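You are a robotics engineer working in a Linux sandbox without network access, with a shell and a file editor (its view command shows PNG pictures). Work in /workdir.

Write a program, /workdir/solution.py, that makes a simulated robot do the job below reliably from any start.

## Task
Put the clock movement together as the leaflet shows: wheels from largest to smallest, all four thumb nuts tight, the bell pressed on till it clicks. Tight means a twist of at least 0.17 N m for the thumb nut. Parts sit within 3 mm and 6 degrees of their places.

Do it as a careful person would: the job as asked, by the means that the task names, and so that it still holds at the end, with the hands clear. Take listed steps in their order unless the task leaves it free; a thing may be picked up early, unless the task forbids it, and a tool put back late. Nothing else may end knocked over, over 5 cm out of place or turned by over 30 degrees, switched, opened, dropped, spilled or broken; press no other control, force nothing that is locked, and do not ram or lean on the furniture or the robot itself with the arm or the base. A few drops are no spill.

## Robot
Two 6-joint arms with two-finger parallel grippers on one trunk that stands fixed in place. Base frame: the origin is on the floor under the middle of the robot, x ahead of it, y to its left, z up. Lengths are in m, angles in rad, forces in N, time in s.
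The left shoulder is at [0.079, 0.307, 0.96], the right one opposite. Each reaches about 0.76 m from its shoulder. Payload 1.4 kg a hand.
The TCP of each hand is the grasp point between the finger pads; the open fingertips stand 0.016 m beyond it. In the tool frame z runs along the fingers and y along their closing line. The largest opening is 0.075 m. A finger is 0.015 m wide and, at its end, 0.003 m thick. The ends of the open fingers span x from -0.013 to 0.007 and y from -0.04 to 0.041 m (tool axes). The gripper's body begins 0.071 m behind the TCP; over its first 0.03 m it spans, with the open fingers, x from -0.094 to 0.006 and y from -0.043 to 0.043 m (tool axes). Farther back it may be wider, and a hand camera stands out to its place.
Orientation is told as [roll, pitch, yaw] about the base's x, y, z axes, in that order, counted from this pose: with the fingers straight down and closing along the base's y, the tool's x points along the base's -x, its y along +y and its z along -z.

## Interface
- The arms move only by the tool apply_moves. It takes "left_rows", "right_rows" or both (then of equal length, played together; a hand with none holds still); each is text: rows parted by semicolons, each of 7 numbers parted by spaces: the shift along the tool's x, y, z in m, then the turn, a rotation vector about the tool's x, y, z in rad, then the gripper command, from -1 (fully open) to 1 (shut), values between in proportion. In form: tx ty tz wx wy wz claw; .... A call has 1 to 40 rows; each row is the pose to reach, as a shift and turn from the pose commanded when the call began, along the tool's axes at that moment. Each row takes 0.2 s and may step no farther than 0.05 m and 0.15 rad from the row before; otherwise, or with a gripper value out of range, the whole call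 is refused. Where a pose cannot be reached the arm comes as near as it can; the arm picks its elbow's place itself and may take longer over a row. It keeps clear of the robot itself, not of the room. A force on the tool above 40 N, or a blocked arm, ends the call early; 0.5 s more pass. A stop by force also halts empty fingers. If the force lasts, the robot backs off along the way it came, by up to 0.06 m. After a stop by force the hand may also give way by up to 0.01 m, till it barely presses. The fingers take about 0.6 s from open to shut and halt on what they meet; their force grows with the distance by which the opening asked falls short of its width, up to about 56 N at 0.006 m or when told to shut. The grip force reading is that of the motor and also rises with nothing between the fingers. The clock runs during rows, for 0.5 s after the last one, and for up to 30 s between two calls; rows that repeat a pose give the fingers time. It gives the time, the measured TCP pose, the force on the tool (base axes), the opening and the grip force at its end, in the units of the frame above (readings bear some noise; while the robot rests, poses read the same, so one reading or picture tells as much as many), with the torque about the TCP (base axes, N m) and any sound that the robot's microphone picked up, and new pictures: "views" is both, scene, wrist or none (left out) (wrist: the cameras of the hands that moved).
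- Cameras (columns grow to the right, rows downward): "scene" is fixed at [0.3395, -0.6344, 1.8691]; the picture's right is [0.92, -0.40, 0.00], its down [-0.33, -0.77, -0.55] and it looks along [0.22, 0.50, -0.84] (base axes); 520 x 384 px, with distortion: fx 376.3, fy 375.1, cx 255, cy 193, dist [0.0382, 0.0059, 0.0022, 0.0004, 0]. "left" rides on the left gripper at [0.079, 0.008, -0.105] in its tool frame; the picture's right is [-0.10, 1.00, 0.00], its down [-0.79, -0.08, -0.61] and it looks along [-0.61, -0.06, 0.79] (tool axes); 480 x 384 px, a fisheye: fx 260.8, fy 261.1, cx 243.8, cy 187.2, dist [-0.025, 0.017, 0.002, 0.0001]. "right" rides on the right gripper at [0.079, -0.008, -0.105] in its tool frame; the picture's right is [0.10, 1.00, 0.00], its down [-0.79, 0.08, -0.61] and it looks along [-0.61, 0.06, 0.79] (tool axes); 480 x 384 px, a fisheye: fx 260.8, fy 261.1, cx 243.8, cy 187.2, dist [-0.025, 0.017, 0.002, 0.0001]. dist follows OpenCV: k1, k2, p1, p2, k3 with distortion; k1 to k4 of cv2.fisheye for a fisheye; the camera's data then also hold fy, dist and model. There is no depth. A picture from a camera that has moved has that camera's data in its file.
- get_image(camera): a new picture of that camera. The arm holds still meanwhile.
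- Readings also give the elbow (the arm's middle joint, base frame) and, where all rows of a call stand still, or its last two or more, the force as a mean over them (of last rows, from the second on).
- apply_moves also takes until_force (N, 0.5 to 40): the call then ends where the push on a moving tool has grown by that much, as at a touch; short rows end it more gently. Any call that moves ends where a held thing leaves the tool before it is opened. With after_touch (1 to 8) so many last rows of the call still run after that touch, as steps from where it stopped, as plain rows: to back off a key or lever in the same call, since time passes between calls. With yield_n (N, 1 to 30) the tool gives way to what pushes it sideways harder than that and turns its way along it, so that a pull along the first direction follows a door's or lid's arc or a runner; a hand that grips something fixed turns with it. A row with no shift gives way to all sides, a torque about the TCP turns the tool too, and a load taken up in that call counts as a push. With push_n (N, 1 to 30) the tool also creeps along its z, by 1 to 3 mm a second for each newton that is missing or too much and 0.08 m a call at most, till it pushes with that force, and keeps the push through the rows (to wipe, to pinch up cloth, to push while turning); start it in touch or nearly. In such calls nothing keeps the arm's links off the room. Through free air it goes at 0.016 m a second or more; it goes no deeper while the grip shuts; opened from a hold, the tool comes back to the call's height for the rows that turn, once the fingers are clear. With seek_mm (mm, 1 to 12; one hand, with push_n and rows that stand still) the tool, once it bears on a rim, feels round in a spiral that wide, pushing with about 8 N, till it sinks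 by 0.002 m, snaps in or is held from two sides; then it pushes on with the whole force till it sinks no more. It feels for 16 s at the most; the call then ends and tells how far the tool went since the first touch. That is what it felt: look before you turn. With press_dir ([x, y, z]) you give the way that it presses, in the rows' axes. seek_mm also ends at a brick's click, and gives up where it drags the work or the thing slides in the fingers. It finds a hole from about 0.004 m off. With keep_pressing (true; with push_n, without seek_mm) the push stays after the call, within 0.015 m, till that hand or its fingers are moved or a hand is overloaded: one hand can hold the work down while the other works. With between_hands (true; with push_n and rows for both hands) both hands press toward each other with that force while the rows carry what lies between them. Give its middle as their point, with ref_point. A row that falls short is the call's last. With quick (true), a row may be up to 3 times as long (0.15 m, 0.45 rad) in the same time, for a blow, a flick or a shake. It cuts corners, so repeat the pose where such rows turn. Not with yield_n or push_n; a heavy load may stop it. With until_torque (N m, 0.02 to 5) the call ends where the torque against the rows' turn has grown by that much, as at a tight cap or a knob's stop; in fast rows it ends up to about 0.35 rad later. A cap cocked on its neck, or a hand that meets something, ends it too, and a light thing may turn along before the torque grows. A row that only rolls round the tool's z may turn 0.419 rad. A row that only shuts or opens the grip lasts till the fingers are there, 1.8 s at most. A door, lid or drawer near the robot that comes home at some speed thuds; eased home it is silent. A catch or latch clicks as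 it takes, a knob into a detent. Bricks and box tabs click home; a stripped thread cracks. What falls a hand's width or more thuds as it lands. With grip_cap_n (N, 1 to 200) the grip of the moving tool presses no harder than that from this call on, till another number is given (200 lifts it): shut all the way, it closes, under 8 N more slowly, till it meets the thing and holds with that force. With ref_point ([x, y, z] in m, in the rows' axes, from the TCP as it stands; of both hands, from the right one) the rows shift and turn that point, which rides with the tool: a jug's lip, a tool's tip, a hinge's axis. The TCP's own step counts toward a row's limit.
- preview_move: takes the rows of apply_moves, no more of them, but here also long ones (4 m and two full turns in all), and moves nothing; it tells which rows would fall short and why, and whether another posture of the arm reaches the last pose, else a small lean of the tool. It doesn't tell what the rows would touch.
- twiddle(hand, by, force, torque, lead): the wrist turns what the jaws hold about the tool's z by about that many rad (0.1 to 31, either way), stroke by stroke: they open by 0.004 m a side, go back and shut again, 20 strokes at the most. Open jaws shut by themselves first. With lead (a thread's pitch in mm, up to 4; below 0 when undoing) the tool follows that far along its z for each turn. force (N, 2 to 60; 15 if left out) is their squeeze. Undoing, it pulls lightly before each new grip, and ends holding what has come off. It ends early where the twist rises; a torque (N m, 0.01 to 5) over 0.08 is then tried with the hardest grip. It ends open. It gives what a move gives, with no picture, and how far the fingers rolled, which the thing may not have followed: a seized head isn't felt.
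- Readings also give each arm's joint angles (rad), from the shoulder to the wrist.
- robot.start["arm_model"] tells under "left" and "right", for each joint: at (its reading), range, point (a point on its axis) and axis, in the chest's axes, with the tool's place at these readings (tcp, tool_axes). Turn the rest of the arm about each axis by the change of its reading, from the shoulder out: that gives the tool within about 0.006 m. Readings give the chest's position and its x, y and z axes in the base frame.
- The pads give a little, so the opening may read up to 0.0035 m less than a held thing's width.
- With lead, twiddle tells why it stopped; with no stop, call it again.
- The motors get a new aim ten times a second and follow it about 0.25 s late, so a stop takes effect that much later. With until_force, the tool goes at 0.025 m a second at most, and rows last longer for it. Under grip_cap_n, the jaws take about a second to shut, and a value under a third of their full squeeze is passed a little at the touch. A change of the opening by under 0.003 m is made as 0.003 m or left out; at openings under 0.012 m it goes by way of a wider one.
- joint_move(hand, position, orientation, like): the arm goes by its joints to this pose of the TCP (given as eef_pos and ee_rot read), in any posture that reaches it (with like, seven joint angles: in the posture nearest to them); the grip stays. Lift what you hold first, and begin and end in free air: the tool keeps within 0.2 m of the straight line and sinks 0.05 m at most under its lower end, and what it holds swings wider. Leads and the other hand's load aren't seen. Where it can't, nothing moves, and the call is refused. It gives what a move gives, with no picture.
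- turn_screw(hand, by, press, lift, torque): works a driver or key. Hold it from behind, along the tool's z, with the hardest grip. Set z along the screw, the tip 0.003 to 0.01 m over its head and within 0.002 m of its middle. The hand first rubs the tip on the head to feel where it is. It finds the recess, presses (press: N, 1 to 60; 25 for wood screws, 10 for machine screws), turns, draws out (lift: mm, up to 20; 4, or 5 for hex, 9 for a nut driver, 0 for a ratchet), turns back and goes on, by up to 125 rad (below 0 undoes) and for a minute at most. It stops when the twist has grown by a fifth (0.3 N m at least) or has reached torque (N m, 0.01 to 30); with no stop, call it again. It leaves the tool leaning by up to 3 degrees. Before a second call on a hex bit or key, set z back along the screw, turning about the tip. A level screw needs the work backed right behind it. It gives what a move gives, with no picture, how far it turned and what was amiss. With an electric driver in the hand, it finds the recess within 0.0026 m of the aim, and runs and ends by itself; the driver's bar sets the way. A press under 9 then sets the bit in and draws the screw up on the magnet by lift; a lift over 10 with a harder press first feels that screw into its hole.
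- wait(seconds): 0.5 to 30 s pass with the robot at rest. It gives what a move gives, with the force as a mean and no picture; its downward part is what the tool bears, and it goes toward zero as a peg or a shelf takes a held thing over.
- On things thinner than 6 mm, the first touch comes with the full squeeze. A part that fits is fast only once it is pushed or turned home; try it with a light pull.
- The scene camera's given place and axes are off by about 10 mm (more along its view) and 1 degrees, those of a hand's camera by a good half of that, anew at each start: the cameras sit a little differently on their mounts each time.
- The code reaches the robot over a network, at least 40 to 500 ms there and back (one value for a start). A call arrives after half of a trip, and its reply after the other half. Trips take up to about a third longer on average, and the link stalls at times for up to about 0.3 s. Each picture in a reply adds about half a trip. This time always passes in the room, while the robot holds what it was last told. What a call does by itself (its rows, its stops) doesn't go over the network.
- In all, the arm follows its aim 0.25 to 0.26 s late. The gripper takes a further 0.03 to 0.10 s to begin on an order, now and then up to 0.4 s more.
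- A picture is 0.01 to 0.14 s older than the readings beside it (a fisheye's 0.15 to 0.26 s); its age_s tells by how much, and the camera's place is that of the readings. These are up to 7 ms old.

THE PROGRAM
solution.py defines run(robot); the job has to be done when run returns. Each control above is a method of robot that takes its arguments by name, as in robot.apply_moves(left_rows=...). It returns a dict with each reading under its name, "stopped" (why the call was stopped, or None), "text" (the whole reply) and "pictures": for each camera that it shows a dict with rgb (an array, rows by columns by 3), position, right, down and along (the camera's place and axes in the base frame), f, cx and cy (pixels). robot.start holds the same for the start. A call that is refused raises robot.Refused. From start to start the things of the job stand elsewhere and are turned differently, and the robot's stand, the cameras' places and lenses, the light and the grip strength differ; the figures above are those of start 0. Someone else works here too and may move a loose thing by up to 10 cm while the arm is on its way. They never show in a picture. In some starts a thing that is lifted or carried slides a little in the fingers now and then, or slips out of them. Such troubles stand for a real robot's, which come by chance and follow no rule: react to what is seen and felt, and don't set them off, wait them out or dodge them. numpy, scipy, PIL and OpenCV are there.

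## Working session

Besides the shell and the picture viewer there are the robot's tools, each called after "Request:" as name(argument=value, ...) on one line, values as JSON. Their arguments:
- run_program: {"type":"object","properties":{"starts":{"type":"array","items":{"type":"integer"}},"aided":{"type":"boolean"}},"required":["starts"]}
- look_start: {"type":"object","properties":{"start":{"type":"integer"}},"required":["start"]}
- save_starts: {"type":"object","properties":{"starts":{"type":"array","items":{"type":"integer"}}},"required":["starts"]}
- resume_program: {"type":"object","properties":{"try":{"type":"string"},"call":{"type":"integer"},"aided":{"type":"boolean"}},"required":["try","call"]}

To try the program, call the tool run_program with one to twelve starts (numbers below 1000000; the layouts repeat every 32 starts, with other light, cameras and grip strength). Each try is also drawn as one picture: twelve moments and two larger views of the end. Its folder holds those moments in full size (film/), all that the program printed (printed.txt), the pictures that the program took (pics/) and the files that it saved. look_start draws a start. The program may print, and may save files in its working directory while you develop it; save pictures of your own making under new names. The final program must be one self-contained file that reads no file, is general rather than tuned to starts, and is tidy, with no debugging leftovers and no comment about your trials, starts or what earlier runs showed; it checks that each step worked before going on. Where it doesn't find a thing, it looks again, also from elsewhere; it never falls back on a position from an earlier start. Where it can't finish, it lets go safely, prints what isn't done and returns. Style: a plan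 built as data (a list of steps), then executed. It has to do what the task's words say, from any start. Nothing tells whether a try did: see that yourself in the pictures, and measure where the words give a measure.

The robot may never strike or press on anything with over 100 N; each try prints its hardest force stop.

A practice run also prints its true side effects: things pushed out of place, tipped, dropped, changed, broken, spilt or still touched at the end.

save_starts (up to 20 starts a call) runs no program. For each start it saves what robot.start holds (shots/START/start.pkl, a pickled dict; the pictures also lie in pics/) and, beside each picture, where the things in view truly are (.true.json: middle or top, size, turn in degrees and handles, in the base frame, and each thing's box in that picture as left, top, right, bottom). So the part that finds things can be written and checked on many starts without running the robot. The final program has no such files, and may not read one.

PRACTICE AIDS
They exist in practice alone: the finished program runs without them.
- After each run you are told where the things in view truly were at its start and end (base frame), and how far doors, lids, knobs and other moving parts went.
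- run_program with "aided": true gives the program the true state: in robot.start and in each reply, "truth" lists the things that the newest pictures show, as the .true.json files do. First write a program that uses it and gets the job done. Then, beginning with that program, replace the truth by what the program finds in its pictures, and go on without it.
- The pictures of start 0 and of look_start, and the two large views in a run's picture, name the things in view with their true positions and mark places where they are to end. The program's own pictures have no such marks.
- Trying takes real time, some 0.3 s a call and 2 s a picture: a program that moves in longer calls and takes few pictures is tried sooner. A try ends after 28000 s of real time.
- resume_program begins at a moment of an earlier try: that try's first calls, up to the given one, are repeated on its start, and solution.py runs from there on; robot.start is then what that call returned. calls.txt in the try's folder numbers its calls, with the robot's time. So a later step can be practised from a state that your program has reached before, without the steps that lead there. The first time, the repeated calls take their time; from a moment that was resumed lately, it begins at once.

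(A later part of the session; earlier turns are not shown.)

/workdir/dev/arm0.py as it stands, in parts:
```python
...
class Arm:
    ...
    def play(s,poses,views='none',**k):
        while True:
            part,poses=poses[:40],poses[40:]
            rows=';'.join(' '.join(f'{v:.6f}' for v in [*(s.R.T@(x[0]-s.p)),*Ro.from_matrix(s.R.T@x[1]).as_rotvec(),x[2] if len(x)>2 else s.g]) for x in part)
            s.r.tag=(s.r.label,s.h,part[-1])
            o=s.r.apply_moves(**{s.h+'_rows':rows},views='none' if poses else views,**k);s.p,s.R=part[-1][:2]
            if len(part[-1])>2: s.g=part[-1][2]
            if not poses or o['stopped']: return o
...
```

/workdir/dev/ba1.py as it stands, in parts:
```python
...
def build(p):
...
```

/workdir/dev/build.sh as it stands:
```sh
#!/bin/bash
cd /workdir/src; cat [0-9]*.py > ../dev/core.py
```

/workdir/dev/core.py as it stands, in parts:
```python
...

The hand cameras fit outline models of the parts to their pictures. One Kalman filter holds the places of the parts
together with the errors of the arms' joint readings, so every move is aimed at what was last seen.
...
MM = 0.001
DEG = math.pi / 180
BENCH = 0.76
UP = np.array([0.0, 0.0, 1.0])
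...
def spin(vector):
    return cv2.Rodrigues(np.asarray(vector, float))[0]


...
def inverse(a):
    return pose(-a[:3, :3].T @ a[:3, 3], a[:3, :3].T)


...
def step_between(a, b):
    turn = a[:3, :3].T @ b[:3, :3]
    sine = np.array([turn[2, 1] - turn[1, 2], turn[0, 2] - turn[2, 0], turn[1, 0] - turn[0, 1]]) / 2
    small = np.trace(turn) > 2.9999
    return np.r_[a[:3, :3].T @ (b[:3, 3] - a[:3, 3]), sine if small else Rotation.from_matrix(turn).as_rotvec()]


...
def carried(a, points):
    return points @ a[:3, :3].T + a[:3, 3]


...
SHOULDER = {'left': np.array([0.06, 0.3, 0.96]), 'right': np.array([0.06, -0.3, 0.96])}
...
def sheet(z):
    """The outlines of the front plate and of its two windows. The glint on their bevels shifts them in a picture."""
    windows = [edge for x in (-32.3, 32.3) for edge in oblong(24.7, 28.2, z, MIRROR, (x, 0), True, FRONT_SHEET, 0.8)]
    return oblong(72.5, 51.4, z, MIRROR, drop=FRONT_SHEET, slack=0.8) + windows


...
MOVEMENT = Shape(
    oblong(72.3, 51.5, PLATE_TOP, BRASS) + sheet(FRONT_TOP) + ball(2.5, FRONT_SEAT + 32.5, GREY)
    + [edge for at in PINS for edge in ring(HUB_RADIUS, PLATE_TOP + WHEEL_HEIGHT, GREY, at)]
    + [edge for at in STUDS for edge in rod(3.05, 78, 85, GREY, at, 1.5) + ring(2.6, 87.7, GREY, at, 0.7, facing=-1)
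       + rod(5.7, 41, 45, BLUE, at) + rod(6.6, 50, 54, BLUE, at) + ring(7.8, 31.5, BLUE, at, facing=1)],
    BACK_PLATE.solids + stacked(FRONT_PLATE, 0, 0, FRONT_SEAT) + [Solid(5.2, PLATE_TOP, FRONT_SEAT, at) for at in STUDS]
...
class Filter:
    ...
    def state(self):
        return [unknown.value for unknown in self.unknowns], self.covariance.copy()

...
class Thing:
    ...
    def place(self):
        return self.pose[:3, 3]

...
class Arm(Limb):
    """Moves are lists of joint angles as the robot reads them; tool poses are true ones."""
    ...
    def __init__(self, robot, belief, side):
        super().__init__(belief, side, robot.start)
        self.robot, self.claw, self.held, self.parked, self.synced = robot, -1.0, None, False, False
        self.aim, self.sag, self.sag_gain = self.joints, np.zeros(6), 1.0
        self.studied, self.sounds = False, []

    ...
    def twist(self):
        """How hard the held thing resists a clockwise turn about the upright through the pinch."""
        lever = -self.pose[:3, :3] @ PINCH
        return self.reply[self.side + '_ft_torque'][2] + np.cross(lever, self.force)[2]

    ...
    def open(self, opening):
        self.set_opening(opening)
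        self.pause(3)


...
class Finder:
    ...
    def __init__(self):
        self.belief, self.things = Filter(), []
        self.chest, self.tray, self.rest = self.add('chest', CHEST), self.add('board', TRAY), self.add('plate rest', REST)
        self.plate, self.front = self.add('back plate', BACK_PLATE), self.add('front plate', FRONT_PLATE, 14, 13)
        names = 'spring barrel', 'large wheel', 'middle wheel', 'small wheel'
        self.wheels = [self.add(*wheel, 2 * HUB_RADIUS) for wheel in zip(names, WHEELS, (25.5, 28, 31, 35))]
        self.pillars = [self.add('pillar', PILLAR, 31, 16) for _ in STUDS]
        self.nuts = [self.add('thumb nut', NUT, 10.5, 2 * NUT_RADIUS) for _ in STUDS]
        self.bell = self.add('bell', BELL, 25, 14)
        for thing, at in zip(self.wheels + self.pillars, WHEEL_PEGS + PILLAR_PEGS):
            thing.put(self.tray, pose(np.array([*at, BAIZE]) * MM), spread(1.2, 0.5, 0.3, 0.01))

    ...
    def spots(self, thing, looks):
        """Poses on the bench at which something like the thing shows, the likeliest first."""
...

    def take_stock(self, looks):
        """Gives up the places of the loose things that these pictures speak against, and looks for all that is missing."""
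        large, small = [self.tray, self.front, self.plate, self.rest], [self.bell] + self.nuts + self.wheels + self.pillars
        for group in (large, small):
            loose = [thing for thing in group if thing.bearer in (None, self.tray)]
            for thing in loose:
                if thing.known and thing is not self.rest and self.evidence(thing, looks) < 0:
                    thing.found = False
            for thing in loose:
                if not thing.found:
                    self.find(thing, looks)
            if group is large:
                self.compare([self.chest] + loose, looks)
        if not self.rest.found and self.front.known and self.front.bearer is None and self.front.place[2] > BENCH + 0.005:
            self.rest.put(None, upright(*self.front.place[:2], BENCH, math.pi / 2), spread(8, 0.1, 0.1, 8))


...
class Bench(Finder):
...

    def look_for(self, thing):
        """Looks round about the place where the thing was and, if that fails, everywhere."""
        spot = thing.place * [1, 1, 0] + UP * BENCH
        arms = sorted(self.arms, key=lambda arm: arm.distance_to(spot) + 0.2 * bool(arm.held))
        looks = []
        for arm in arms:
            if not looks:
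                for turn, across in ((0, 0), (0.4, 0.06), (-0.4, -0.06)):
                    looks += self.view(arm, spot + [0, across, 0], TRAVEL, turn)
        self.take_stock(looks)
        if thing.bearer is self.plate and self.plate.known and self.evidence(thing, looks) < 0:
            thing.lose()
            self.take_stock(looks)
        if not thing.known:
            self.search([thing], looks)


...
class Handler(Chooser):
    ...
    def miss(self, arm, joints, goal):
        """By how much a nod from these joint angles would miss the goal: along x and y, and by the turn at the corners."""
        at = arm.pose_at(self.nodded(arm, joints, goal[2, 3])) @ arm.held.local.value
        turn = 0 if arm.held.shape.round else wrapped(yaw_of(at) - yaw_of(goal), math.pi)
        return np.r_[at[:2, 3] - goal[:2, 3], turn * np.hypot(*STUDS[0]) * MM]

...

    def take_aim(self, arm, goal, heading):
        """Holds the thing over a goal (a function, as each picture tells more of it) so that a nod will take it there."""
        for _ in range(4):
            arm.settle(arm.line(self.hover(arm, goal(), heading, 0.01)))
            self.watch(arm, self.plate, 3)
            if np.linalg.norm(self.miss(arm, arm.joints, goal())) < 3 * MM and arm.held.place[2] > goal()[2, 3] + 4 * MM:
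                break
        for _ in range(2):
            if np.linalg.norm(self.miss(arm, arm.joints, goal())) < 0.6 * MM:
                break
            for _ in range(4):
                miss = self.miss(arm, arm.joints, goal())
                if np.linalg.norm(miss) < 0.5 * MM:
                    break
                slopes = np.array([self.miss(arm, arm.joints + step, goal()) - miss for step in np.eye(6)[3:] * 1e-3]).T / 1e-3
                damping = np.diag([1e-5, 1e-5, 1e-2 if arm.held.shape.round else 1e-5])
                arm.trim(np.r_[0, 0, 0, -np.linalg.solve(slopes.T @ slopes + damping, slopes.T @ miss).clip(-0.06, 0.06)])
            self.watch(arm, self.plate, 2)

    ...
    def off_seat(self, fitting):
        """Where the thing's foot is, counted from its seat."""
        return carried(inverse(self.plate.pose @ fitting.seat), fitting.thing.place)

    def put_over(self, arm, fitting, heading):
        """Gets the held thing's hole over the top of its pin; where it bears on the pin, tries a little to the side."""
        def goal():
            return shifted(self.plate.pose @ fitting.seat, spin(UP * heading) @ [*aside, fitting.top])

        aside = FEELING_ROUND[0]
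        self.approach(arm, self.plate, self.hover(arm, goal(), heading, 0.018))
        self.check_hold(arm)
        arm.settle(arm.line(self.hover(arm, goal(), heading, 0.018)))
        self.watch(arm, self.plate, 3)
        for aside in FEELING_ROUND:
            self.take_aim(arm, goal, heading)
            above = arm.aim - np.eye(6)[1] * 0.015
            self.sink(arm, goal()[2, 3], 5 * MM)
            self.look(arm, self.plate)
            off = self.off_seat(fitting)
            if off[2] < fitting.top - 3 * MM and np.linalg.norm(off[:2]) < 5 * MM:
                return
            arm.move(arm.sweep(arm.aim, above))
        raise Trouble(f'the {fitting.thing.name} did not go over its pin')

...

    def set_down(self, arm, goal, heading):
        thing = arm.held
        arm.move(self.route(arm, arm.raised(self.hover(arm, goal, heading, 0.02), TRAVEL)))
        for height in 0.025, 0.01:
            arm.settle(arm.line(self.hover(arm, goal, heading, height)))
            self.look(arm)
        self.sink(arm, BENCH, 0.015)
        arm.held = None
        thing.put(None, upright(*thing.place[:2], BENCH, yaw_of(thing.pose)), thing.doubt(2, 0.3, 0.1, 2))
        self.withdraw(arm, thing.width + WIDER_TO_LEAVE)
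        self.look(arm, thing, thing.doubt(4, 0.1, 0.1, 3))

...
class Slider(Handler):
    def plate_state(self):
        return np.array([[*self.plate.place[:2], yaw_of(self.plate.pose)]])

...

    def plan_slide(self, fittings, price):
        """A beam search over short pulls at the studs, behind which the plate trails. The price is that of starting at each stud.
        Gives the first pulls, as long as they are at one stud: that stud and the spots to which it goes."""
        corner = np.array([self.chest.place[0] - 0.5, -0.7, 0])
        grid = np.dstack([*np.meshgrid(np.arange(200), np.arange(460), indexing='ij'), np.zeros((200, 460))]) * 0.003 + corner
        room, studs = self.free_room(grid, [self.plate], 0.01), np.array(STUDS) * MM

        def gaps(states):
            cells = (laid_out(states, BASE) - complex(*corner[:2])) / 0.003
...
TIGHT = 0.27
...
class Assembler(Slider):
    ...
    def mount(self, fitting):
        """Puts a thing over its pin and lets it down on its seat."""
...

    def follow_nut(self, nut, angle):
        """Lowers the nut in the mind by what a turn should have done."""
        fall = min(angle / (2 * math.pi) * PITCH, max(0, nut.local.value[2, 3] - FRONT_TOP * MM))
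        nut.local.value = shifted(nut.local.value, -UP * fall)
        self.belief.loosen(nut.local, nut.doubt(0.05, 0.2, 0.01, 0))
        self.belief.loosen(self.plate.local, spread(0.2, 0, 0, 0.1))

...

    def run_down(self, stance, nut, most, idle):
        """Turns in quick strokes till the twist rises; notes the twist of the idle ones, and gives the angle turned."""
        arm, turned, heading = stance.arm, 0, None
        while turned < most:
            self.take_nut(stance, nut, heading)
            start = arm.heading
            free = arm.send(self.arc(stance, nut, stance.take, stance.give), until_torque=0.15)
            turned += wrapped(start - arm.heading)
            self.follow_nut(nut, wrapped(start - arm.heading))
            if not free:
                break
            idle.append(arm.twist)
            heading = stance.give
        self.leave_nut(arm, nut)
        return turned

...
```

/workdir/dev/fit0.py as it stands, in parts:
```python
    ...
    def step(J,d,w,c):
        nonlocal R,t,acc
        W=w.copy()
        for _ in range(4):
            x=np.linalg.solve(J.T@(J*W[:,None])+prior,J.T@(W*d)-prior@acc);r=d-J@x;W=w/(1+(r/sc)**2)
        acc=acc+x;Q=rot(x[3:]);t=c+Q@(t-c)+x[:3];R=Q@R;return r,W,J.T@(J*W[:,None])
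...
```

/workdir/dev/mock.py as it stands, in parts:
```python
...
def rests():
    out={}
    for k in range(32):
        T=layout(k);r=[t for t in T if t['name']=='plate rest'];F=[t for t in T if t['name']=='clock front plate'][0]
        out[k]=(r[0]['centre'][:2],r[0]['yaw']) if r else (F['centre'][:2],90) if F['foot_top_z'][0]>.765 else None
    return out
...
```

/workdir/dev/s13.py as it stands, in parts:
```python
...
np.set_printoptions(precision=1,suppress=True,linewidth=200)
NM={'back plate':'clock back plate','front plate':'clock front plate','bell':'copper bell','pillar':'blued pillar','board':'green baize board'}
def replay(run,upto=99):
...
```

```bash
cd /workdir/dev; cat > xdev.py <<'E'
import pickle,time,traceback
np.set_printoptions(precision=1,suppress=True,linewidth=220)
LOGF=open('log.txt','w');G={}
def say(*a): print(*a,file=LOGF,flush=True)
NM={'back plate':'clock back plate','front plate':'clock front plate','bell':'copper bell','pillar':'blued pillar','board':'green baize board'}
class Log:
    def __init__(s,robot):
        s.r=robot;s.start=robot.start;s.Refused=robot.Refused;s.log=[('start',{},s.slim(robot.start))];s.T=robot.start.get('truth',[]);s.looks=[];s.states=[];s.t=0;s.P=None
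    def slim(s,o):
        o=dict(o);o.pop('text',None)
        if o.get('pictures'): o['pictures']={k:{a:b for a,b in v.items() if a!='rgb'} for k,v in o['pictures'].items()}
        return o
    def __getattr__(s,n):
        f=getattr(s.r,n)
        def g(**k):
            out=f(**k);s.log.append((n,k,s.slim(out)));s.t=out.get('time',s.t)
            if out.get('pictures'): s.T=out.get('truth',[])
            for t in s.T:
                if t['name']=='clock back plate': s.P=t
            if out.get('stopped') or out.get('heard'): say('  !!',len(s.log)-1,n,out.get('stopped'),out.get('heard'))
            return out
        return g
    def save(s): pickle.dump(s.log,open('log.pkl','wb'));pickle.dump((s.looks,s.states),open('looks.pkl','wb'))
def N(): return len(G['r'].log)-1
def true(th):
    L=[t for t in G['r'].T if t['name']==NM.get(th.name,th.name) and 'centre' in t]
    return min(L,key=lambda t:np.linalg.norm(th.place+UP*.01-t['centre'])) if L else None
def tr(th):
    t=true(th);P=G['r'].P
    if not t or not P or 'foot_top_z' not in t: return ''
    rel=spin(-UP*P['yaw']*DEG)@(np.array([*t['centre'][:2],t['foot_top_z'][0]])-[*P['centre'][:2],BENCH])/MM
    return 'true %s tilt %s yaw %s est %s'%(rel.round(),t['tilt'],t['yaw'],carried(inverse(G['job'].plate.pose),th.place)/MM)
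def short(t): return (t.name[0]+t.name.split()[-1][0]+t.name[6:7]).strip()
def hook(cls,name,before=None,after=None):
    raw=cls.__dict__[name];f=raw.__func__ if isinstance(raw,staticmethod) else raw
    def g(*a,**k):
        if before: before(*a,**k)
        out=f(*a,**k)
        if after: after(out,*a,**k)
        return out
    setattr(cls,name,staticmethod(g) if isinstance(raw,staticmethod) else g)
def S(s): return '%s t%.0f take%.0f give%.0f c%.1f'%(s.arm.side,s.tilt/DEG,s.take/DEG,s.give/DEG,s.cost)
def looked(lk,job,arm,*a,**k):
    say('    look',N(),arm.side[0],' '.join('%s:%.0f%s'%(short(t),f.score*100,'' if f.good else '-') for t,f in lk.fits.items()),'play',step_between(np.eye(4),arm.play.value)[:3]/MM,tr(arm.held) if arm.held else '')
    G['r'].looks.append(dict(n=N(),side=arm.side,mount=arm.mount.value,opening=arm.opening,camera=arm.camera,tool=arm.pose,held=job.things.index(arm.held) if arm.held else None,offsets=arm.offsets.value,closed=job.plate.shape is MOVEMENT,
        things=[(t.name,t.pose,t.known,(lk.fits[t].score,lk.fits[t].pose) if t in lk.fits else None) for t in job.things]))
hook(Handler,'look',after=looked)
hook(Handler,'pick',lambda j,th,s:say('  PICK',N(),th.name,S(s),th.place/MM),lambda o,j,th,s:say('  picked',N(),'open %.1f'%(s.arm.opening/MM),'pinch',carried(th.local.value,UP*th.pinch)/MM,tr(th)))
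hook(Handler,'centre',after=lambda o,j,arm,th,spot,*a:say('   centre',N(),(arm.pinch-carried(th.pose,spot))/MM))
hook(Handler,'take_aim',after=lambda o,j,arm,goal,h:say('   aim',N(),j.miss(arm,arm.joints,goal())/MM))
hook(Handler,'sink',after=lambda o,j,arm,level,depth:say('   SINK',N(),'%.1f'%((arm.held.place[2]-level)/MM),'F',arm.force))
hook(Handler,'put_over',after=lambda o,j,arm,f,h:say('  over',N(),j.off_seat(f)/MM,'seat',f.seat[:3,3]/MM,tr(f.thing)))
hook(Handler,'lower',after=lambda o,j,arm,f,h:say('  lowered',N(),j.off_seat(f)/MM,'F',arm.force,'open %.1f'%(arm.opening/MM),tr(f.thing)))
hook(Handler,'set_down',lambda j,arm,g,h:say('  SETDOWN',N(),g[:3,3]/MM))
hook(Assembler,'mount',after=lambda o,j,f:say('  MOUNTED',N(),j.off_seat(f)/MM,tr(f.thing)))
hook(Assembler,'run_down',lambda j,s,*a:say('  RUN',N(),S(s)),lambda o,j,s,nut,most,idle:say('  ran',N(),'%.2f turns'%(o/6.283),'idle',(np.array(idle)*100).round(),tr(nut)))
hook(Assembler,'follow_nut',lambda j,nut,a:say('   stroke',N(),'%.0f'%(a/DEG),'twists',(np.array(G.pop('tw',[]))*100).round(),'open',[round(x.opening/MM,1) for x in j.arms if not x.parked],tr(nut)))
hook(Assembler,'tighten',after=lambda o,j,s,nut,idle:say('  TIGHT' if o else '  loose',N(),'idle %.2f'%idle,tr(nut),G['r'].P and (G['r'].P['centre'],G['r'].P['yaw'])))
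hook(Slider,'plan_slide',after=lambda o,j,f,p:say('  slideplan',N(),np.array(p),'%.0f'%j.debug[0],''.join(str(x[0]) for x in j.debug[1]),j.plate_state()[0]/[MM,MM,DEG],G['r'].P and (G['r'].P['centre'],G['r'].P['yaw'])))
hook(Slider,'pull',after=lambda o,j,s,stud,spots:say('  pulled',N(),o,S(s),(s.arm.pinch-spots[-1])/MM,'F',s.arm.force,G['r'].P and G['r'].P['tilt']))
hook(Bench,'look_for',lambda j,th:say('  LOOKFOR',N(),th.name))
hook(Finder,'take_stock',after=lambda o,j,looks:say('  stock',N(),' '.join('%s%s'%(short(t),(t.place[:2]/MM).round().astype(int) if t.known else '?') for t in j.things if t.bearer is None)))
_tw=Arm.twist.fget
def _twist(a): v=_tw(a);G.setdefault('tw',[]).append(v);return v
Arm.twist=property(_twist)
_bias=Arm.bias
def _b(a,f): say('   press',N(),'%.0f'%-f[2],a.force,a.pinch/MM);return _bias(a,f)
Arm.bias=_b
def print(*a,**k):
    if k: return __import__('builtins').print(*a,**k)
    say('PRINT',N(),*a);__import__('builtins').print(*a)
ARM=('claw','parked','synced','aim','sag','sag_gain','studied','joints','opening')
def snapshot(job,plan):
    allt=G['all'];ix=lambda b:None if b is None else b.side if isinstance(b,Arm) else allt.index(b)
    return dict(n=N(),belief=job.belief.state(),things=[(ix(t.bearer),t.found) for t in allt],closed=job.plate.shape is MOVEMENT,arms=[{k:getattr(a,k) for k in ARM} for a in job.arms],fit=[(allt.index(f.thing),f.seat) for f in plan[1].details[0]])
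def restore(job,plan,st):
    allt=G['all'];job.belief.restore(st['belief'])
    for t,(b,f) in zip(allt,st['things']): t.bearer=None if b is None else getattr(job,b) if isinstance(b,str) else allt[b];t.found=f
    for a,d in zip(job.arms,st['arms']): a.__dict__.update(d)
    for f,(k,seat) in zip(plan[1].details[0],st['fit']): f.thing=allt[k];f.seat=seat
    if st['closed']: job.plate.shape=MOVEMENT;job.things[:]=[t for t in job.things if t not in (job.front,*job.wheels,*job.pillars)]
RESUME=None;SKIP=lambda step:False
_mp,_att,_run=make_plan,attempt,run
def make_plan(job):
    G['job']=job;G['all']=list(job.things);G['plan']=plan=_mp(job)
    if RESUME: restore(job,plan,RESUME[1]);return [s for s in plan[RESUME[0]:] if not SKIP(s)]
    return [s for s in plan if not SKIP(s)]
def attempt(job,step,*a):
    k=[id(s) for s in G['plan']].index(id(step));say('STEP',k,N(),'t%.0f'%G['r'].t,'real%.0f'%(time.time()-G['t0']),step.words);G['r'].states.append((k,snapshot(job,G['plan'])));out=_att(job,step,*a);G['r'].save();return out
def run(robot):
    G['r']=r=Log(robot);G['t0']=time.time()
    if RESUME:
        for h in SHOULDER:
            if h not in r.start.get('pictures',{}): r.start.setdefault('pictures',{})[h]=r.get_image(camera=h)['pictures'][h]
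    try: _run(r)
    except Exception: say('CRASH',traceback.format_exc());raise
    finally: r.save();say('END',N(),'t%.0f'%r.t,'real%.0f'%(time.time()-G['t0']))
E
cat > mk.sh <<'E'
#!/bin/bash
cd /workdir/dev; ./build.sh; cat core.py xdev.py "$@" > ../solution.py; cd ../tmp; python -m py_compile ../solution.py
E
./mk.sh; python -m pyflakes core.py 2>&1 | head
```

```text
python3.13: No module named pyflakes
```

Request:
run_program(starts=[65,84,87], aided=true)

```text
start 65: the program ran to its end; ended at 2611 s after 1001 calls; force stops 0; side effects: none; picture: runs/019_start65/film.png
truly, at the start (base frame, m): clock back plate middle [0.375, 0.027, 0.803], turned -91.0 degrees; spring barrel middle [0.456, 0.327, 0.788], turned -84.0 degrees; large wheel middle [0.448, 0.404, 0.788], turned -84.0 degrees; middle wheel middle [0.464, 0.255, 0.788], turned -84.0 degrees; small wheel middle [0.471, 0.192, 0.788], turned -84.0 degrees; blued pillar middle [0.382, 0.376, 0.789], turned -84.0 degrees; blued pillar middle [0.388, 0.321, 0.789], turned -84.0 degrees; blued pillar middle [0.395, 0.265, 0.789], turned -84.0 degrees; blued pillar middle [0.401, 0.209, 0.789], turned -84.0 degrees; clock front plate middle [0.376, -0.16, 0.786], turned -97.0 degrees; thumb nut middle [0.478, -0.172, 0.767], turned 0.0 degrees; thumb nut middle [0.468, -0.416, 0.767], turned -141.0 degrees; thumb nut middle [0.339, -0.278, 0.767], turned -91.0 degrees; thumb nut middle [0.476, -0.304, 0.767], turned -90.0 degrees; copper bell middle [0.525, -0.074, 0.774], turned 27.0 degrees; plate rest middle [0.376, -0.16, 0.765], turned -97.0 degrees
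truly, at the end (base frame, m): clock back plate middle [0.375, 0.027, 0.803], turned -92.0 degrees; spring barrel middle [0.374, 0.064, 0.811], turned -125.0 degrees; large wheel middle [0.386, 0.031, 0.811], turned -170.0 degrees; middle wheel middle [0.365, 0.009, 0.811], turned -42.0 degrees; small wheel middle [0.38, -0.012, 0.811], turned -113.0 degrees; blued pillar middle [0.413, -0.034, 0.812], turned -114.0 degrees; blued pillar middle [0.417, 0.086, 0.812], turned -99.0 degrees; clock front plate middle [0.375, 0.028, 0.849], turned -92.0 degrees; thumb nut middle [0.417, 0.086, 0.843], turned 7.0 degrees; thumb nut middle [0.413, -0.034, 0.843], turned -99.0 degrees; thumb nut middle [0.333, -0.031, 0.843], turned 8.0 degrees; thumb nut middle [0.337, 0.089, 0.843], turned 25.0 degrees; copper bell middle [0.375, 0.028, 0.859], turned 48.0 degrees; green baize board middle [0.427, 0.296, 0.772], turned -84.0 degrees; plate rest middle [0.376, -0.16, 0.765], turned -97.0 degrees; desk fan vanes middle [0.604, -0.65, 1.025], turned to 0.0 degrees (shut 0.0, open 180.0)
truly, parts that move: sewing drawer number seven slides from 0 (shut) to 133 (open) mm: 0 at the start, 0 to 0 on the way, 0 at the end; sewing drawer number eight slides from 0 (shut) to 133 (open) mm: 0 at the start, 0 to 0 on the way, 0 at the end; sewing drawer number ten slides from 0 (shut) to 133 (open) mm: 0 at the start, 0 to 0 on the way, 0 at the end; desk fan vanes turns from 0 (shut) to 180 (open) degrees: -0 at the start, -0 to -0 on the way, 0 at the end; top desk drawer slides from 0 (shut) to 351 (open) mm: 0 at the start, 0 to 0 on the way, 0 at the end; sewing drawer number five slides from 0 (shut) to 133 (open) mm: 0 at the start, 0 to 0 on the way, 0 at the end
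Trouble with "put the small wheel on its pin": the small wheel is not where it was
Trouble with "screw thumb nut 1 tight": the back plate is not where it was
The clock movement is put together.

start 84: the program ran to its end; ended at 3585 s after 1292 calls; force stops 0; side effects: none; picture: runs/019_start84/film.png
truly, at the start (base frame, m): clock back plate middle [0.643, -0.003, 0.803], turned -167.0 degrees; spring barrel middle [0.55, 0.25, 0.788], turned -98.0 degrees; large wheel middle [0.561, 0.327, 0.788], turned -98.0 degrees; middle wheel middle [0.54, 0.178, 0.788], turned -98.0 degrees; small wheel middle [0.532, 0.116, 0.788], turned -98.0 degrees; blued pillar middle [0.491, 0.316, 0.789], turned -98.0 degrees; blued pillar middle [0.483, 0.261, 0.789], turned -98.0 degrees; blued pillar middle [0.475, 0.205, 0.789], turned -98.0 degrees; blued pillar middle [0.468, 0.15, 0.789], turned -98.0 degrees; clock front plate middle [0.507, -0.201, 0.786], turned -96.0 degrees; thumb nut middle [0.547, -0.323, 0.767], turned 60.0 degrees; thumb nut middle [0.475, -0.409, 0.767], turned -80.0 degrees; thumb nut middle [0.666, -0.197, 0.767], turned 107.0 degrees; thumb nut middle [0.644, -0.403, 0.767], turned -177.0 degrees; copper bell middle [0.686, -0.137, 0.774], turned -98.0 degrees; plate rest middle [0.507, -0.201, 0.765], turned -96.0 degrees
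truly, at the end (base frame, m): clock back plate middle [0.471, 0.006, 0.803], turned -171.0 degrees; spring barrel middle [0.507, 0.014, 0.811], turned -125.0 degrees; large wheel middle [0.478, -0.004, 0.811], turned -125.0 degrees; middle wheel middle [0.452, 0.013, 0.811], turned -118.0 degrees; small wheel middle [0.434, -0.007, 0.811], turned -40.0 degrees; blued pillar middle [0.525, 0.054, 0.812], turned -139.0 degrees; blued pillar middle [0.406, 0.036, 0.812], turned -137.0 degrees; blued pillar middle [0.418, -0.043, 0.812], turned -127.0 degrees; blued pillar middle [0.537, -0.025, 0.812], turned -106.0 degrees; clock front plate middle [0.471, 0.006, 0.849], turned 9.0 degrees; thumb nut middle [0.418, -0.043, 0.843], turned 81.0 degrees; thumb nut middle [0.406, 0.037, 0.843], turned -42.0 degrees; thumb nut middle [0.537, -0.025, 0.843], turned 76.0 degrees; thumb nut middle [0.525, 0.055, 0.843], turned -142.0 degrees; copper bell middle [0.471, 0.006, 0.859], turned -73.0 degrees; plate rest middle [0.506, -0.201, 0.765], turned -96.0 degrees
truly, parts that move: sewing drawer number ten slides from 0 (shut) to 133 (open) mm: 0 at the start, 0 to 0 on the way, 0 at the end; sewing drawer number seven slides from 0 (shut) to 133 (open) mm: 0 at the start, 0 to 0 on the way, 0 at the end; sewing drawer number six slides from 0 (shut) to 133 (open) mm: 0 at the start, 0 to 0 on the way, 0 at the end; top desk drawer slides from 0 (shut) to 351 (open) mm: 0 at the start, 0 to 0 on the way, 0 at the end; sewing drawer number one slides from 0 (shut) to 133 (open) mm: 0 at the start, 0 to 0 on the way, 0 at the end; sewing drawer number nine slides from 0 (shut) to 133 (open) mm: 0 at the start, 0 to 0 on the way, 0 at the end; sewing drawer number four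 slides from 0 (shut) to 133 (open) mm: 0 at the start, 0 to 0 on the way, 0 at the end; sewing drawer number eight slides from 0 (shut) to 133 (open) mm: 0 at the start, 0 to 0 on the way, 0 at the end
Trouble with "bring the back plate within reach": the fingers did not get round the back plate
Trouble with "screw thumb nut 1 tight": the thumb nut is not where it was
The clock movement is put together.

start 87: the program ran to its end; ended at 435 s after 204 calls; force stops 0; side effects: none; picture: runs/019_start87/film.png
truly, at the start (base frame, m): clock back plate middle [0.387, -0.006, 0.803], turned -98.0 degrees; spring barrel middle [0.445, 0.276, 0.788], turned -85.0 degrees; large wheel middle [0.438, 0.353, 0.788], turned -85.0 degrees; middle wheel middle [0.452, 0.204, 0.788], turned -85.0 degrees; small wheel middle [0.458, 0.141, 0.788], turned -85.0 degrees; blued pillar middle [0.373, 0.327, 0.789], turned -85.0 degrees; blued pillar middle [0.378, 0.271, 0.789], turned -85.0 degrees; blued pillar middle [0.383, 0.215, 0.789], turned -85.0 degrees; blued pillar middle [0.388, 0.16, 0.789], turned -85.0 degrees; clock front plate middle [0.517, -0.253, 0.776], turned 99.0 degrees; thumb nut middle [0.421, -0.408, 0.767], turned -22.0 degrees; thumb nut middle [0.334, -0.32, 0.767], turned 83.0 degrees; thumb nut middle [0.348, -0.421, 0.767], turned 102.0 degrees; thumb nut middle [0.513, -0.406, 0.767], turned -103.0 degrees; copper bell middle [0.55, -0.072, 0.774], turned 79.0 degrees; plate rest middle [0.388, -0.205, 0.765], turned -90.0 degrees
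truly, at the end (base frame, m): clock back plate middle [0.387, -0.006, 0.803], turned -98.0 degrees; spring barrel middle [0.391, 0.03, 0.811], turned -120.0 degrees; large wheel middle [0.399, -0.003, 0.811], turned -177.0 degrees; middle wheel middle [0.375, -0.023, 0.811], turned -44.0 degrees; small wheel middle [0.458, 0.142, 0.788], turned -84.0 degrees; blued pillar middle [0.372, 0.327, 0.789], turned -84.0 degrees; blued pillar middle [0.377, 0.271, 0.789], turned -85.0 degrees; blued pillar middle [0.382, 0.216, 0.789], turned -85.0 degrees; blued pillar middle [0.388, 0.16, 0.789], turned -85.0 degrees; clock front plate middle [0.517, -0.253, 0.776], turned 99.0 degrees; thumb nut middle [0.421, -0.408, 0.767], turned -22.0 degrees; thumb nut middle [0.334, -0.32, 0.767], turned 83.0 degrees; thumb nut middle [0.348, -0.421, 0.767], turned 102.0 degrees; thumb nut middle [0.513, -0.406, 0.767], turned -103.0 degrees; copper bell middle [0.55, -0.072, 0.774], turned 79.0 degrees; green baize board middle [0.418, 0.246, 0.772], turned -85.0 degrees
truly, parts that move: sewing drawer number seven slides from 0 (shut) to 133 (open) mm: 0 at the start, 0 to 0 on the way, 0 at the end; sewing drawer number eight slides from 0 (shut) to 133 (open) mm: 0 at the start, 0 to 0 on the way, 0 at the end; sewing drawer number ten slides from 0 (shut) to 133 (open) mm: 0 at the start, 0 to 0 on the way, 0 at the end; desk fan speed dial turns from 0 (shut) to 120 (open) degrees: 0 at the start, 0 to 0 on the way, 0 at the end
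Trouble with "put the small wheel on its pin": the small wheel is not where it was
Trouble with "put the small wheel on its pin": the small wheel is not where it was
Trouble with "put the small wheel on its pin": the small wheel is not where it was
Trouble with "put the small wheel on its pin": the small wheel is not where it was
Trouble with "put the small wheel on its pin": the small wheel is not where it was
Trouble with "put the small wheel on its pin": the small wheel is not where it was
Not done: put the small wheel on its pin; put pillar 1 on its stud; put pillar 2 on its stud; put pillar 3 on its stud; put pillar 4 on its stud; put the front plate on; screw thumb nut 1 tight; screw thumb nut 2 tight; screw thumb nut 3 tight; screw thumb nut 4 tight; press the bell on
```

```bash
cd /workdir/runs; grep -E '^(STEP|END)' 019_start65/log.txt | cut -c1-40 | tr '\n' '|'; echo; grep -A22 '^STEP 6' 019_start87/log.txt | cut -c1-170; echo; grep -E 'SINK|over |lowered|MOUNTED|aim ' 019_start65/log.txt | cut -c1-150 | head -70
```

```text
STEP 0 0 t0 real0 find the parts|STEP 1 20 t56 real120 bring the back pla|STEP 2 20 t56 real121 share out the pill|STEP 3 20 t56 real121 put the spring bar|STEP 4 48 t149 real234 put the large whe|STEP 5 80 t215 real323 put the middle wh|STEP 6 106 t269 real401 put the small wh|STEP 7 144 t346 real496 put pillar 1 on |STEP 8 168 t396 real566 put pillar 2 on |STEP 9 195 t451 real646 put pillar 3 on |STEP 10 225 t514 real740 put pillar 4 on|STEP 11 248 t567 real817 put the front p|STEP 12 273 t635 real901 screw thumb nut|STEP 13 464 t1159 real1758 screw thumb n|STEP 14 618 t1620 real2616 screw thumb n|STEP 15 792 t2067 real3464 screw thumb n|STEP 16 955 t2503 real4301 press the bel|STEP 17 1000 t2605 real4442 take the han|END 1001 t2611 real4446|
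STEP 6 146 t333 real472 put the small wheel on its pin
  PICK 146 small wheel left t8 take-21 give-46 c3.7 [452.3 150.1 767.5]
    look 147 l bpl:63 bb:90 sww:39- mw:57 sb:55 lww:64 bb:68 pp:77 play [-0.8  1.   0.1] 
    look 148 l bpl:63 bb:91 sww:39- mw:57 sb:54 lww:66 bb:68 pp:78 play [-0.7  0.7  0.2] 
PRINT 149 Trouble with "put the small wheel on its pin": the small wheel is not where it was
  LOOKFOR 153 small wheel
  stock 156 cc[633 -72] bb[411 253] prr[ 385 -200] bpl[382   1] fpp[ 514 -245] tnn[ 332 -315] tnn[ 421 -401] tnn[ 347 -415] tnn[ 511 -398] bb[544 -64]
  PICK 156 small wheel left t8 take-21 give-46 c3.4 [452.1 148.7 767.9]
    look 157 l bpl:63 bb:90 sww:40- mw:56 sb:49 lww:62 bb:74 pp:77 play [-0.1 -0.7  0.2] 
    look 158 l bpl:64 bb:89 sww:40- mw:51 sb:50 lww:61 bb:77 pp:78 play [-0.2 -0.6  0.2] 
PRINT 159 Trouble with "put the small wheel on its pin": the small wheel is not where it was
  LOOKFOR 163 small wheel
  stock 166 cc[633 -72] bb[411 253] prr[ 385 -200] bpl[382   1] fpp[ 514 -245] tnn[ 332 -315] tnn[ 421 -401] tnn[ 347 -415] tnn[ 511 -398] bb[544 -64]
  PICK 166 small wheel left t8 take-21 give-46 c3.3 [452.1 148.5 768. ]
    look 167 l bpl:64 bb:90 sww:43- mw:58 sb:51 lww:60 bb:69 pp:77 play [ 0.1 -0.3 -0. ] 
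    look 168 l bpl:63 bb:90 sww:42- mw:57 sb:50 lww:61 bb:71 pp:79 play [ 0.1 -0.2 -0. ] 
PRINT 169 Trouble with "put the small wheel on its pin": the small wheel is not where it was
  LOOKFOR 173 small wheel
  stock 176 cc[633 -72] bb[411 253] prr[ 385 -200] bpl[382   1] fpp[ 514 -245] tnn[ 332 -315] tnn[ 420 -401] tnn[ 347 -415] tnn[ 511 -398] bb[544 -64]
  PICK 176 small wheel left t8 take-21 give-46 c3.4 [452.1 148.4 768. ]
    look 177 l bpl:65 bb:91 sww:43- mw:53 sb:50 lww:64 bb:67 pp:73 play [ 0.5 -0.6 -0. ] 
    look 178 l bpl:65 bb:91 sww:40- mw:52 sb:51 lww:65 bb:66 pp:71 play [ 0.3 -0.5 -0. ] 
PRINT 179 Trouble with "put the small wheel on its pin": the small wheel is not where it was

   aim 36 [0.4 0.3 0. ]
   SINK 41 -5.3 F [-0.9  1.1 -1.2]
  over 42 [-0.2  0.3 28.4] seat [-35.9  -2.   31. ] true [-35.  -2.  57.] tilt 2 yaw -125.0 est [-36.1  -1.7  59.4]
  lowered 45 [0.  0.6 1.4] F [-0.8  0.5  2.2] open 13.3 true [-36.  -2.  30.] tilt 1 yaw -125.0 est [-35.9  -1.4  32.4]
  MOUNTED 48 [ 0.1  0.4 -0.1] true [-36.  -2.  31.] tilt 0 yaw -125.0 est [-35.8  -1.6  30.9]
   aim 68 [-0.6  0.6  0. ]
   SINK 74 -9.7 F [-2.2  0.2 -0.4]
  over 75 [-2.6 -0.8 25.4] seat [-4.3 10.6 31. ] true [-4. 11. 57.] tilt 0 yaw -170.0 est [-6.9  9.8 56.4]
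  lowered 77 [-1.5 -0.3 -0.5] F [ 0.4 -0.5  2.6] open 12.6 true [-4. 11. 30.] tilt 2 yaw -172.0 est [-5.9 10.3 30.5]
  MOUNTED 80 [0.1 0.1 0.9] true [-4. 12. 31.] tilt 0 yaw -170.0 est [-4.2 10.7 31.9]
   aim 95 [0.3 0.1 0. ]
   SINK 99 -5.6 F [-0.9  1.1 -0.3]
  over 100 [ 0.1  0.2 28. ] seat [18.2 -9.7 31. ] true [ 18. -10.  57.] tilt 0 yaw -40.0 est [18.3 -9.5 59. ]
  lowered 103 [0.  0.3 1.7] F [ 1.3 -1.6  4.1] open 12.4 true [ 18. -10.  31.] tilt 1 yaw -40.0 est [18.3 -9.4 32.7]
  MOUNTED 106 [0.  1.  0.8] true [19. -9. 31.] tilt 0 yaw -41.0 est [18.3 -8.7 31.8]
   aim 134 [-0.  -0.7  0. ]
   SINK 138 -6.1 F [-2.3  1.9 -0.4]
  over 139 [-0.4 -0.2 27.5] seat [39.   6.5 31. ] true [40.  7. 57.] tilt 1 yaw -112.0 est [38.6  6.3 58.5]
  lowered 141 [-0.3 -0.1  1.2] F [-0.9  0.5  1.1] open 12.1 true [40.  7. 31.] tilt 1 yaw -113.0 est [38.8  6.4 32.2]
  MOUNTED 144 [0.2 0.2 0.9] true [39.  7. 31.] tilt 0 yaw -112.0 est [39.2  6.7 31.9]
   aim 156 [-0.3  0.1  0. ]
   SINK 161 -9.3 F [-1.8  1.6 -1.4]
  over 162 [ 0.6  1.2 46.9] seat [-60.  39.  31.] true [-59.  40.  79.] tilt 1 yaw -99.0 est [-59.4  40.2  77.9]
  lowered 165 [ 0.9  1.2 -0.7] F [-0.3  1.8  0.7] open 13.6 true [-59.  41.  32.] tilt 1 yaw -99.0 est [-59.1  40.2  30.3]
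  MOUNTED 168 [0.  0.2 0.4] true [-60.  41.  31.] tilt 0 yaw -99.0 est [-60.   39.2  31.4]
   aim 184 [0.6 0.  0. ]
   SINK 189 -6.7 F [-1.9  1.2  0. ]
  over 190 [-0.2  1.  49.8] seat [60. 39. 31.] true [60. 39. 83.] tilt 1 yaw -115.0 est [59.8 40.  80.8]
  lowered 192 [ 0.7  1.1 -1.3] F [ 2.6 -0.9  1.8] open 13.7 true [61. 40. 31.] tilt 1 yaw -114.0 est [60.7 40.1 29.7]
  MOUNTED 195 [-0.   0.4  0.4] true [60. 40. 31.] tilt 0 yaw -114.0 est [60.  39.4 31.4]
   aim 212 [-0.3  0.5  0. ]
   SINK 217 -6.4 F [0.5 1.1 0. ]
  over 218 [-0.2  0.  49.5] seat [-60. -39.  31.] true [-60. -40.  81.] tilt 1 yaw -138.0 est [-60.2 -39.   80.5]
  lowered 222 [ 0.8  1.3 -0.6] F [-1.   0.4  6.5] open 14.0 true [-59. -39.  31.] tilt 2 yaw -139.0 est [-59.2 -37.7  30.4]
  MOUNTED 225 [ 0.5 -0.7  1.4] true [-60. -39.  31.] tilt 0 yaw -139.0 est [-59.5 -39.7  32.4]
   aim 236 [-0.2  0.3  0. ]
   SINK 240 -5.3 F [0.3 0.9 0.2]
  over 241 [ 0.7 -0.2 50.2] seat [ 60. -39.  31.] true [ 61. -40.  80.] tilt 1 yaw -139.0 est [ 60.7 -39.2  81.2]
  lowered 245 [ 0.7 -1.2  1. ] F [ 0.6 -0.4  5.8] open 14.5 true [ 61. -40.  31.] tilt 2 yaw -139.0 est [ 60.7 -40.2  32. ]
  MOUNTED 248 [ 0.5 -1.   0.9] true [ 61. -40.  31.] tilt 0 yaw -138.0 est [ 60.5 -40.   31.9]
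   aim 262 [0.3 0.1 0.3]
   SINK 267 -8.2 F [-1.9 -2.9 -2.9]
  over 268 [1.  0.3 7.3] seat [ 0.  0. 73.] true [ 1.  0. 78.] tilt 1 yaw -91.0 est [ 1.   0.3 80.3]
  lowered 270 [-0.5  0.8  0.7] F [ 1.4  0.4 -0.7] open 14.2 true [-1.  1. 73.] tilt 0 yaw -91.0 est [-0.5  0.8 73.7]
  MOUNTED 273 [-1.1  1.3  0.7] true [-0.  1. 73.] tilt 0 yaw -91.0 est [-1.1  1.3 73.7]
   SINK 300 2.8 F [-2.   2.1  6.3]
   aim 322 [-0.5 -0.5  0. ]
   SINK 327 -2.3 F [-3.2 -3.5  0.6]
   aim 340 [1.1 0.3 0. ]
   SINK 344 -6.8 F [-2.2 -1.9 -0.1]
  over 345 [ 0.1  1.6 -1.6] seat [-60.  39.  82.] true [-60.  41.  82.] tilt 0 yaw 25.0 est [-59.9  40.6  80.4]
  lowered 347 [-0.1  1.6 -1.5] F [3.7 2.7 1.8] open 22.1 true [-60.  41.  82.] tilt 0 yaw 25.0 est [-60.1  40.6  80.5]
  MOUNTED 350 [ 0.7  0.6 -0.8] true [-60.  41.  82.] tilt 0 yaw 25.0 est [-59.3  39.6  81.2]
   aim 485 [0.9 1.4 0. ]
   SINK 490 -5.7 F [-2.5 -2.1  1.6]
  over 491 [-1.8  1.1  0.3] seat [60. 39. 82.] true [60. 39. 86.] tilt 1 yaw -83.0 est [58.2 40.1 82.3]
  lowered 493 [-1.1  1.5 -3.1] F [1.6 1.6 2.2] open 23.2 true [60. 40. 82.] tilt 0 yaw -82.0 est [58.9 40.5 78.9]
  MOUNTED 496 [ 0.5  0.4 -0.4] true [60. 40. 82.] tilt 0 yaw -82.0 est [60.5 39.4 81.6]
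   aim 638 [0.1 0.2 0. ]
   SINK 644 -4.7 F [ 0.1 -1.9  3.2]
  over 645 [ 1.  -1.   1.2] seat [-60. -39.  82.] true [-60. -39.  82.] tilt 0 yaw -32.0 est [-59.  -40.   83.2]
  lowered 650 [ 0.9 -1.   1.2] F [1.1 2.  6.7] open 23.8 true [-60. -39.  82.] tilt 0 yaw -32.0 est [-59.1 -40.   83.2]
  MOUNTED 653 [ 0.1 -0.5 -0.9] true [-60. -39.  82.] tilt 0 yaw -32.0 est [-59.9 -39.5  81.1]
   aim 812 [0.3 0.  0. ]
   SINK 817 -6.3 F [-0.4 -1.1  1.8]
  over 818 [ 0.7 -0.  -0.8] seat [ 60. -39.  82.] true [ 60. -40.  82.] tilt 0 yaw -51.0 est [ 60.7 -39.   81.2]
  lowered 820 [ 0.6 -0.1 -0.8] F [0.9 0.4 1.4] open 23.5 true [ 60. -40.  82.] tilt 0 yaw -52.0 est [ 60.6 -39.1  81.2]
  MOUNTED 823 [ 0.2 -0.5 -1. ] true [ 60. -40.  82.] tilt 0 yaw -52.0 est [ 60.2 -39.5  81. ]
   aim 972 [-0.1 -0.   0. ]
   SINK 976 -6.8 F [-1.5 -1.8 -1. ]
```

```bash
cd /workdir/runs; awk '/^STEP 13/,/^STEP 14/' 019_start65/log.txt | grep -vE '^    look' | cut -c1-200 | sed -e 's/twists \[\] //' | awk '{$1=$1};1' | tail -42; awk '$1>=520 && $1<=536' 019_start65/calls.txt | tr '\n' '|'; grep -hE 'TIGHT|loose|ran |RUN' 019_start*/log.txt | cut -c1-175 | awk '{$1=$1};1'
```

```text
MOUNTED 496 [ 0.5 0.4 -0.4] true [60. 40. 82.] tilt 0 yaw -82.0 est [60.5 39.4 81.6]
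RUN 496 left t8 take25 give-115 c5.5
centre 503 [ 0.3 -0.7 2.9]
stroke 505 139 open [22.1] true [60. 40. 82.] tilt 0 yaw -82.0 est [60.3 39.8 80.7]
centre 508 [ 1. -0.5 0.1]
stroke 510 139 twists [2.] open [22.2] true [60. 40. 81.] tilt 0 yaw 135.0 est [60.3 39.8 80. ]
centre 516 [-0. -0.2 -0.6]
stroke 518 139 twists [4.] open [22.2] true [60. 40. 81.] tilt 0 yaw -1.0 est [60.4 39.8 79.9]
centre 522 [-0.2 0. 1. ]
stroke 524 139 twists [8.] open [22.1] true [60. 40. 81.] tilt 0 yaw -136.0 est [60.4 39.9 79.5]
centre 528 [-0.2 -0.6 0.6]
stroke 530 139 twists [5.] open [22.1] true [60. 40. 80.] tilt 0 yaw 89.0 est [60.4 39.9 79.1]
centre 534 [-0.5 -0.6 -0.3]
stroke 536 139 twists [1.] open [22.1] true [60. 40. 80.] tilt 0 yaw -45.0 est [60.4 39.9 78.8]
centre 539 [ 0.3 1.3 -0.3]
stroke 541 139 twists [4.] open [22.2] true [60. 40. 79.] tilt 0 yaw 180.0 est [60.4 39.9 78.5]
centre 544 [-0.2 1.1 -0.2]
stroke 546 139 twists [4.] open [22.2] true [60. 40. 79.] tilt 0 yaw 44.0 est [60.5 39.9 78.2]
centre 549 [-0.1 -0. 1.3]
stroke 551 139 twists [4.] open [22.2] true [60. 40. 79.] tilt 0 yaw -91.0 est [60.5 39.9 77.7]
centre 554 [ 0.5 -0.5 1.6]
stroke 556 139 twists [7.] open [22.1] true [60. 40. 78.] tilt 0 yaw 132.0 est [60.5 39.8 77.2]
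centre 559 [-0.6 -0.7 -0.3]
stroke 561 139 twists [1.] open [22.2] true [60. 40. 78.] tilt 0 yaw -1.0 est [60.5 39.8 76.7]
centre 564 [-0.6 -0.2 -1.2]
stroke 566 139 twists [7.] open [22.2] true [60. 40. 78.] tilt 0 yaw -135.0 est [60.4 39.8 76.2]
centre 571 [0.8 0.4 1. ]
stroke 573 139 twists [6.] open [22.1] true [60. 40. 77.] tilt 0 yaw 89.0 est [60.5 39.8 75.9]
centre 576 [-0.7 -0.4 0. ]
stroke 578 139 twists [5.] open [22.2] true [60. 40. 77.] tilt 0 yaw -45.0 est [60.5 39.8 75.8]
centre 581 [-0.2 -0.5 0.3]
stroke 583 139 twists [2.] open [22.1] true [60. 40. 76.] tilt 0 yaw 180.0 est [60.5 39.7 75.6]
centre 586 [-0.7 -0.4 -0.2]
!! 588 apply_moves stopped in row 22 (left hand): the torque grew by the amount asked; the commanded pose is now the measured one None
stroke 588 127 twists [8.] open [22.1] true [60. 40. 76.] tilt 0 yaw 44.0 est [60.4 39.7 75.2]
ran 591 6.14 turns idle [2. 4. 8. 5. 1. 4. 4. 4. 7. 1. 7. 6. 5. 2. 8.] true [60. 40. 76.] tilt 0 yaw 44.0 est [60.4 39.7 75.2]
centre 594 [0.6 1.1 0. ]
stroke 602 18 twists [14. 19. 20. 23. 28. 31. 39.] open [22.9] true [60. 40. 76.] tilt 0 yaw -79.0 est [60.5 39.7 74.7]
centre 607 [ 1.1 -0.2 -0.9]
stroke 614 14 twists [ 1. -10. 0. 23. 41. 35.] open [22.3] true [60. 40. 76.] tilt 0 yaw -96.0 est [60.4 39.7 74.5]
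TIGHT 617 idle 0.04 true [60. 40. 76.] tilt 0 yaw -96.0 est [60.4 39.7 74.5] ([0.375, 0.027, 0.803], -91.0)
STEP 14 618 t1620 real2616 screw thumb nut 3 tight
520 1315.2 s apply_moves|521 1317.9 s apply_moves|522 1321.0 s apply_moves|523 1323.3 s apply_moves|524 1330.6 s apply_moves|525 1332.9 s apply_moves|526 1338.2 s apply_moves|527 1340.8 s apply_moves|528 1344.0 s apply_moves|529 1346.3 s apply_moves|530 1351.6 s apply_moves|531 1353.9 s apply_moves|532 1359.3 s apply_moves|533 1362.0 s apply_moves|534 1365.1 s apply_moves|535 1367.5 s apply_moves|536 1375.2 s apply_moves|RUN 350 left t8 take37 give-103 c5.5
ran 437 6.13 turns idle [ 4. 6. 4. 8. 6. 4. 5. 6. 8. 2. -0. 7. 6. 0. 6.] true [-60. 41. 76.] tilt 0 yaw 147.0 est [-59.1 39.8 75.7]
TIGHT 463 idle 0.06 true [-60. 41. 76.] tilt 0 yaw 10.0 est [-59.3 39.8 75.1] ([0.375, 0.027, 0.803], -91.0)
RUN 496 left t8 take25 give-115 c5.5
ran 591 6.14 turns idle [2. 4. 8. 5. 1. 4. 4. 4. 7. 1. 7. 6. 5. 2. 8.] true [60. 40. 76.] tilt 0 yaw 44.0 est [60.4 39.7 75.2]
TIGHT 617 idle 0.04 true [60. 40. 76.] tilt 0 yaw -96.0 est [60.4 39.7 74.5] ([0.375, 0.027, 0.803], -91.0)
RUN 653 left t8 take31 give-109 c5.5
ran 738 5.93 turns idle [ 6. 7. 3. 3. 1. 3. 12. 7. 6. 4. 6. 7. 3. 6. 4.] true [-60. -39. 76.] tilt 0 yaw 96.0 est [-59.6 -39.3 75.8]
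TIGHT 791 idle 0.06 true [-60. -39. 76.] tilt 0 yaw 26.0 est [-59.6 -39.4 75.4] ([0.375, 0.027, 0.803], -91.0)
RUN 823 left t8 take18 give-122 c5.5
ran 912 5.95 turns idle [2. 5. 8. 7. 6. 6. 5. 0. 6. 7. 6. 7. 6. 4. 1.] true [ 60. -40. 76.] tilt 0 yaw 82.0 est [ 60. -39.2 75.2]
TIGHT 954 idle 0.06 true [ 59. -40. 76.] tilt 0 yaw 9.0 est [ 59.9 -39.3 74.9] ([0.375, 0.027, 0.803], -92.0)
RUN 572 right t29 take89 give-31 c9.7
ran 687 6.12 turns idle [12. 6. 11. 1. 13. 9. 13. 3. 10. 12. 11. 0. 5. 12. 0. 7. 10. 4.] true [-59. 41. 76.] tilt 0 yaw 162.0 est [-61. 35.7 72.5]
TIGHT 719 idle 0.10 true [-59. 41. 76.] tilt 0 yaw 79.0 est [-61. 37.1 73. ] ([0.472, 0.006, 0.803], -171.0)
RUN 789 left t26 take30 give-90 c8.9
ran 903 6.00 turns idle [ 9. 9. 8. -1. 12. 8. 10. 4. 4. 8. 9. 8. 9. 8. 5. 11. 11. -1.] true [-60. -40. 76.] tilt 0 yaw -118.0 est [-62.5 -40.8 74.3]
TIGHT 927 idle 0.08 true [-60. -40. 76.] tilt 0 yaw -140.0 est [-61.4 -40.4 74.5] ([0.472, 0.006, 0.803], -171.0)
RUN 953 right t8 take105 give-35 c5.5
ran 1041 6.12 turns idle [ 3. 2. -1. 6. 8. -0. 5. 4. 6. 3. 7. 3. 6. 6. 11.] true [60. 40. 76.] tilt 0 yaw -146.0 est [60. 40. 75.7]
TIGHT 1062 idle 0.05 true [60. 40. 76.] tilt 0 yaw 86.0 est [60. 40.2 75.6] ([0.472, 0.006, 0.803], -171.0)
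RUN 1123 left t8 take31 give-109 c5.5
ran 1210 6.16 turns idle [3. 7. 3. 6. 4. 7. 4. 4. 1. 9. 2. 4. 5. 1. 4.] true [ 59. -41. 76.] tilt 0 yaw 95.0 est [ 59.1 -40.3 76. ]
TIGHT 1230 idle 0.04 true [ 59. -41. 76.] tilt 0 yaw -39.0 est [ 59.1 -40.3 75.4] ([0.471, 0.006, 0.803], -171.0)
```

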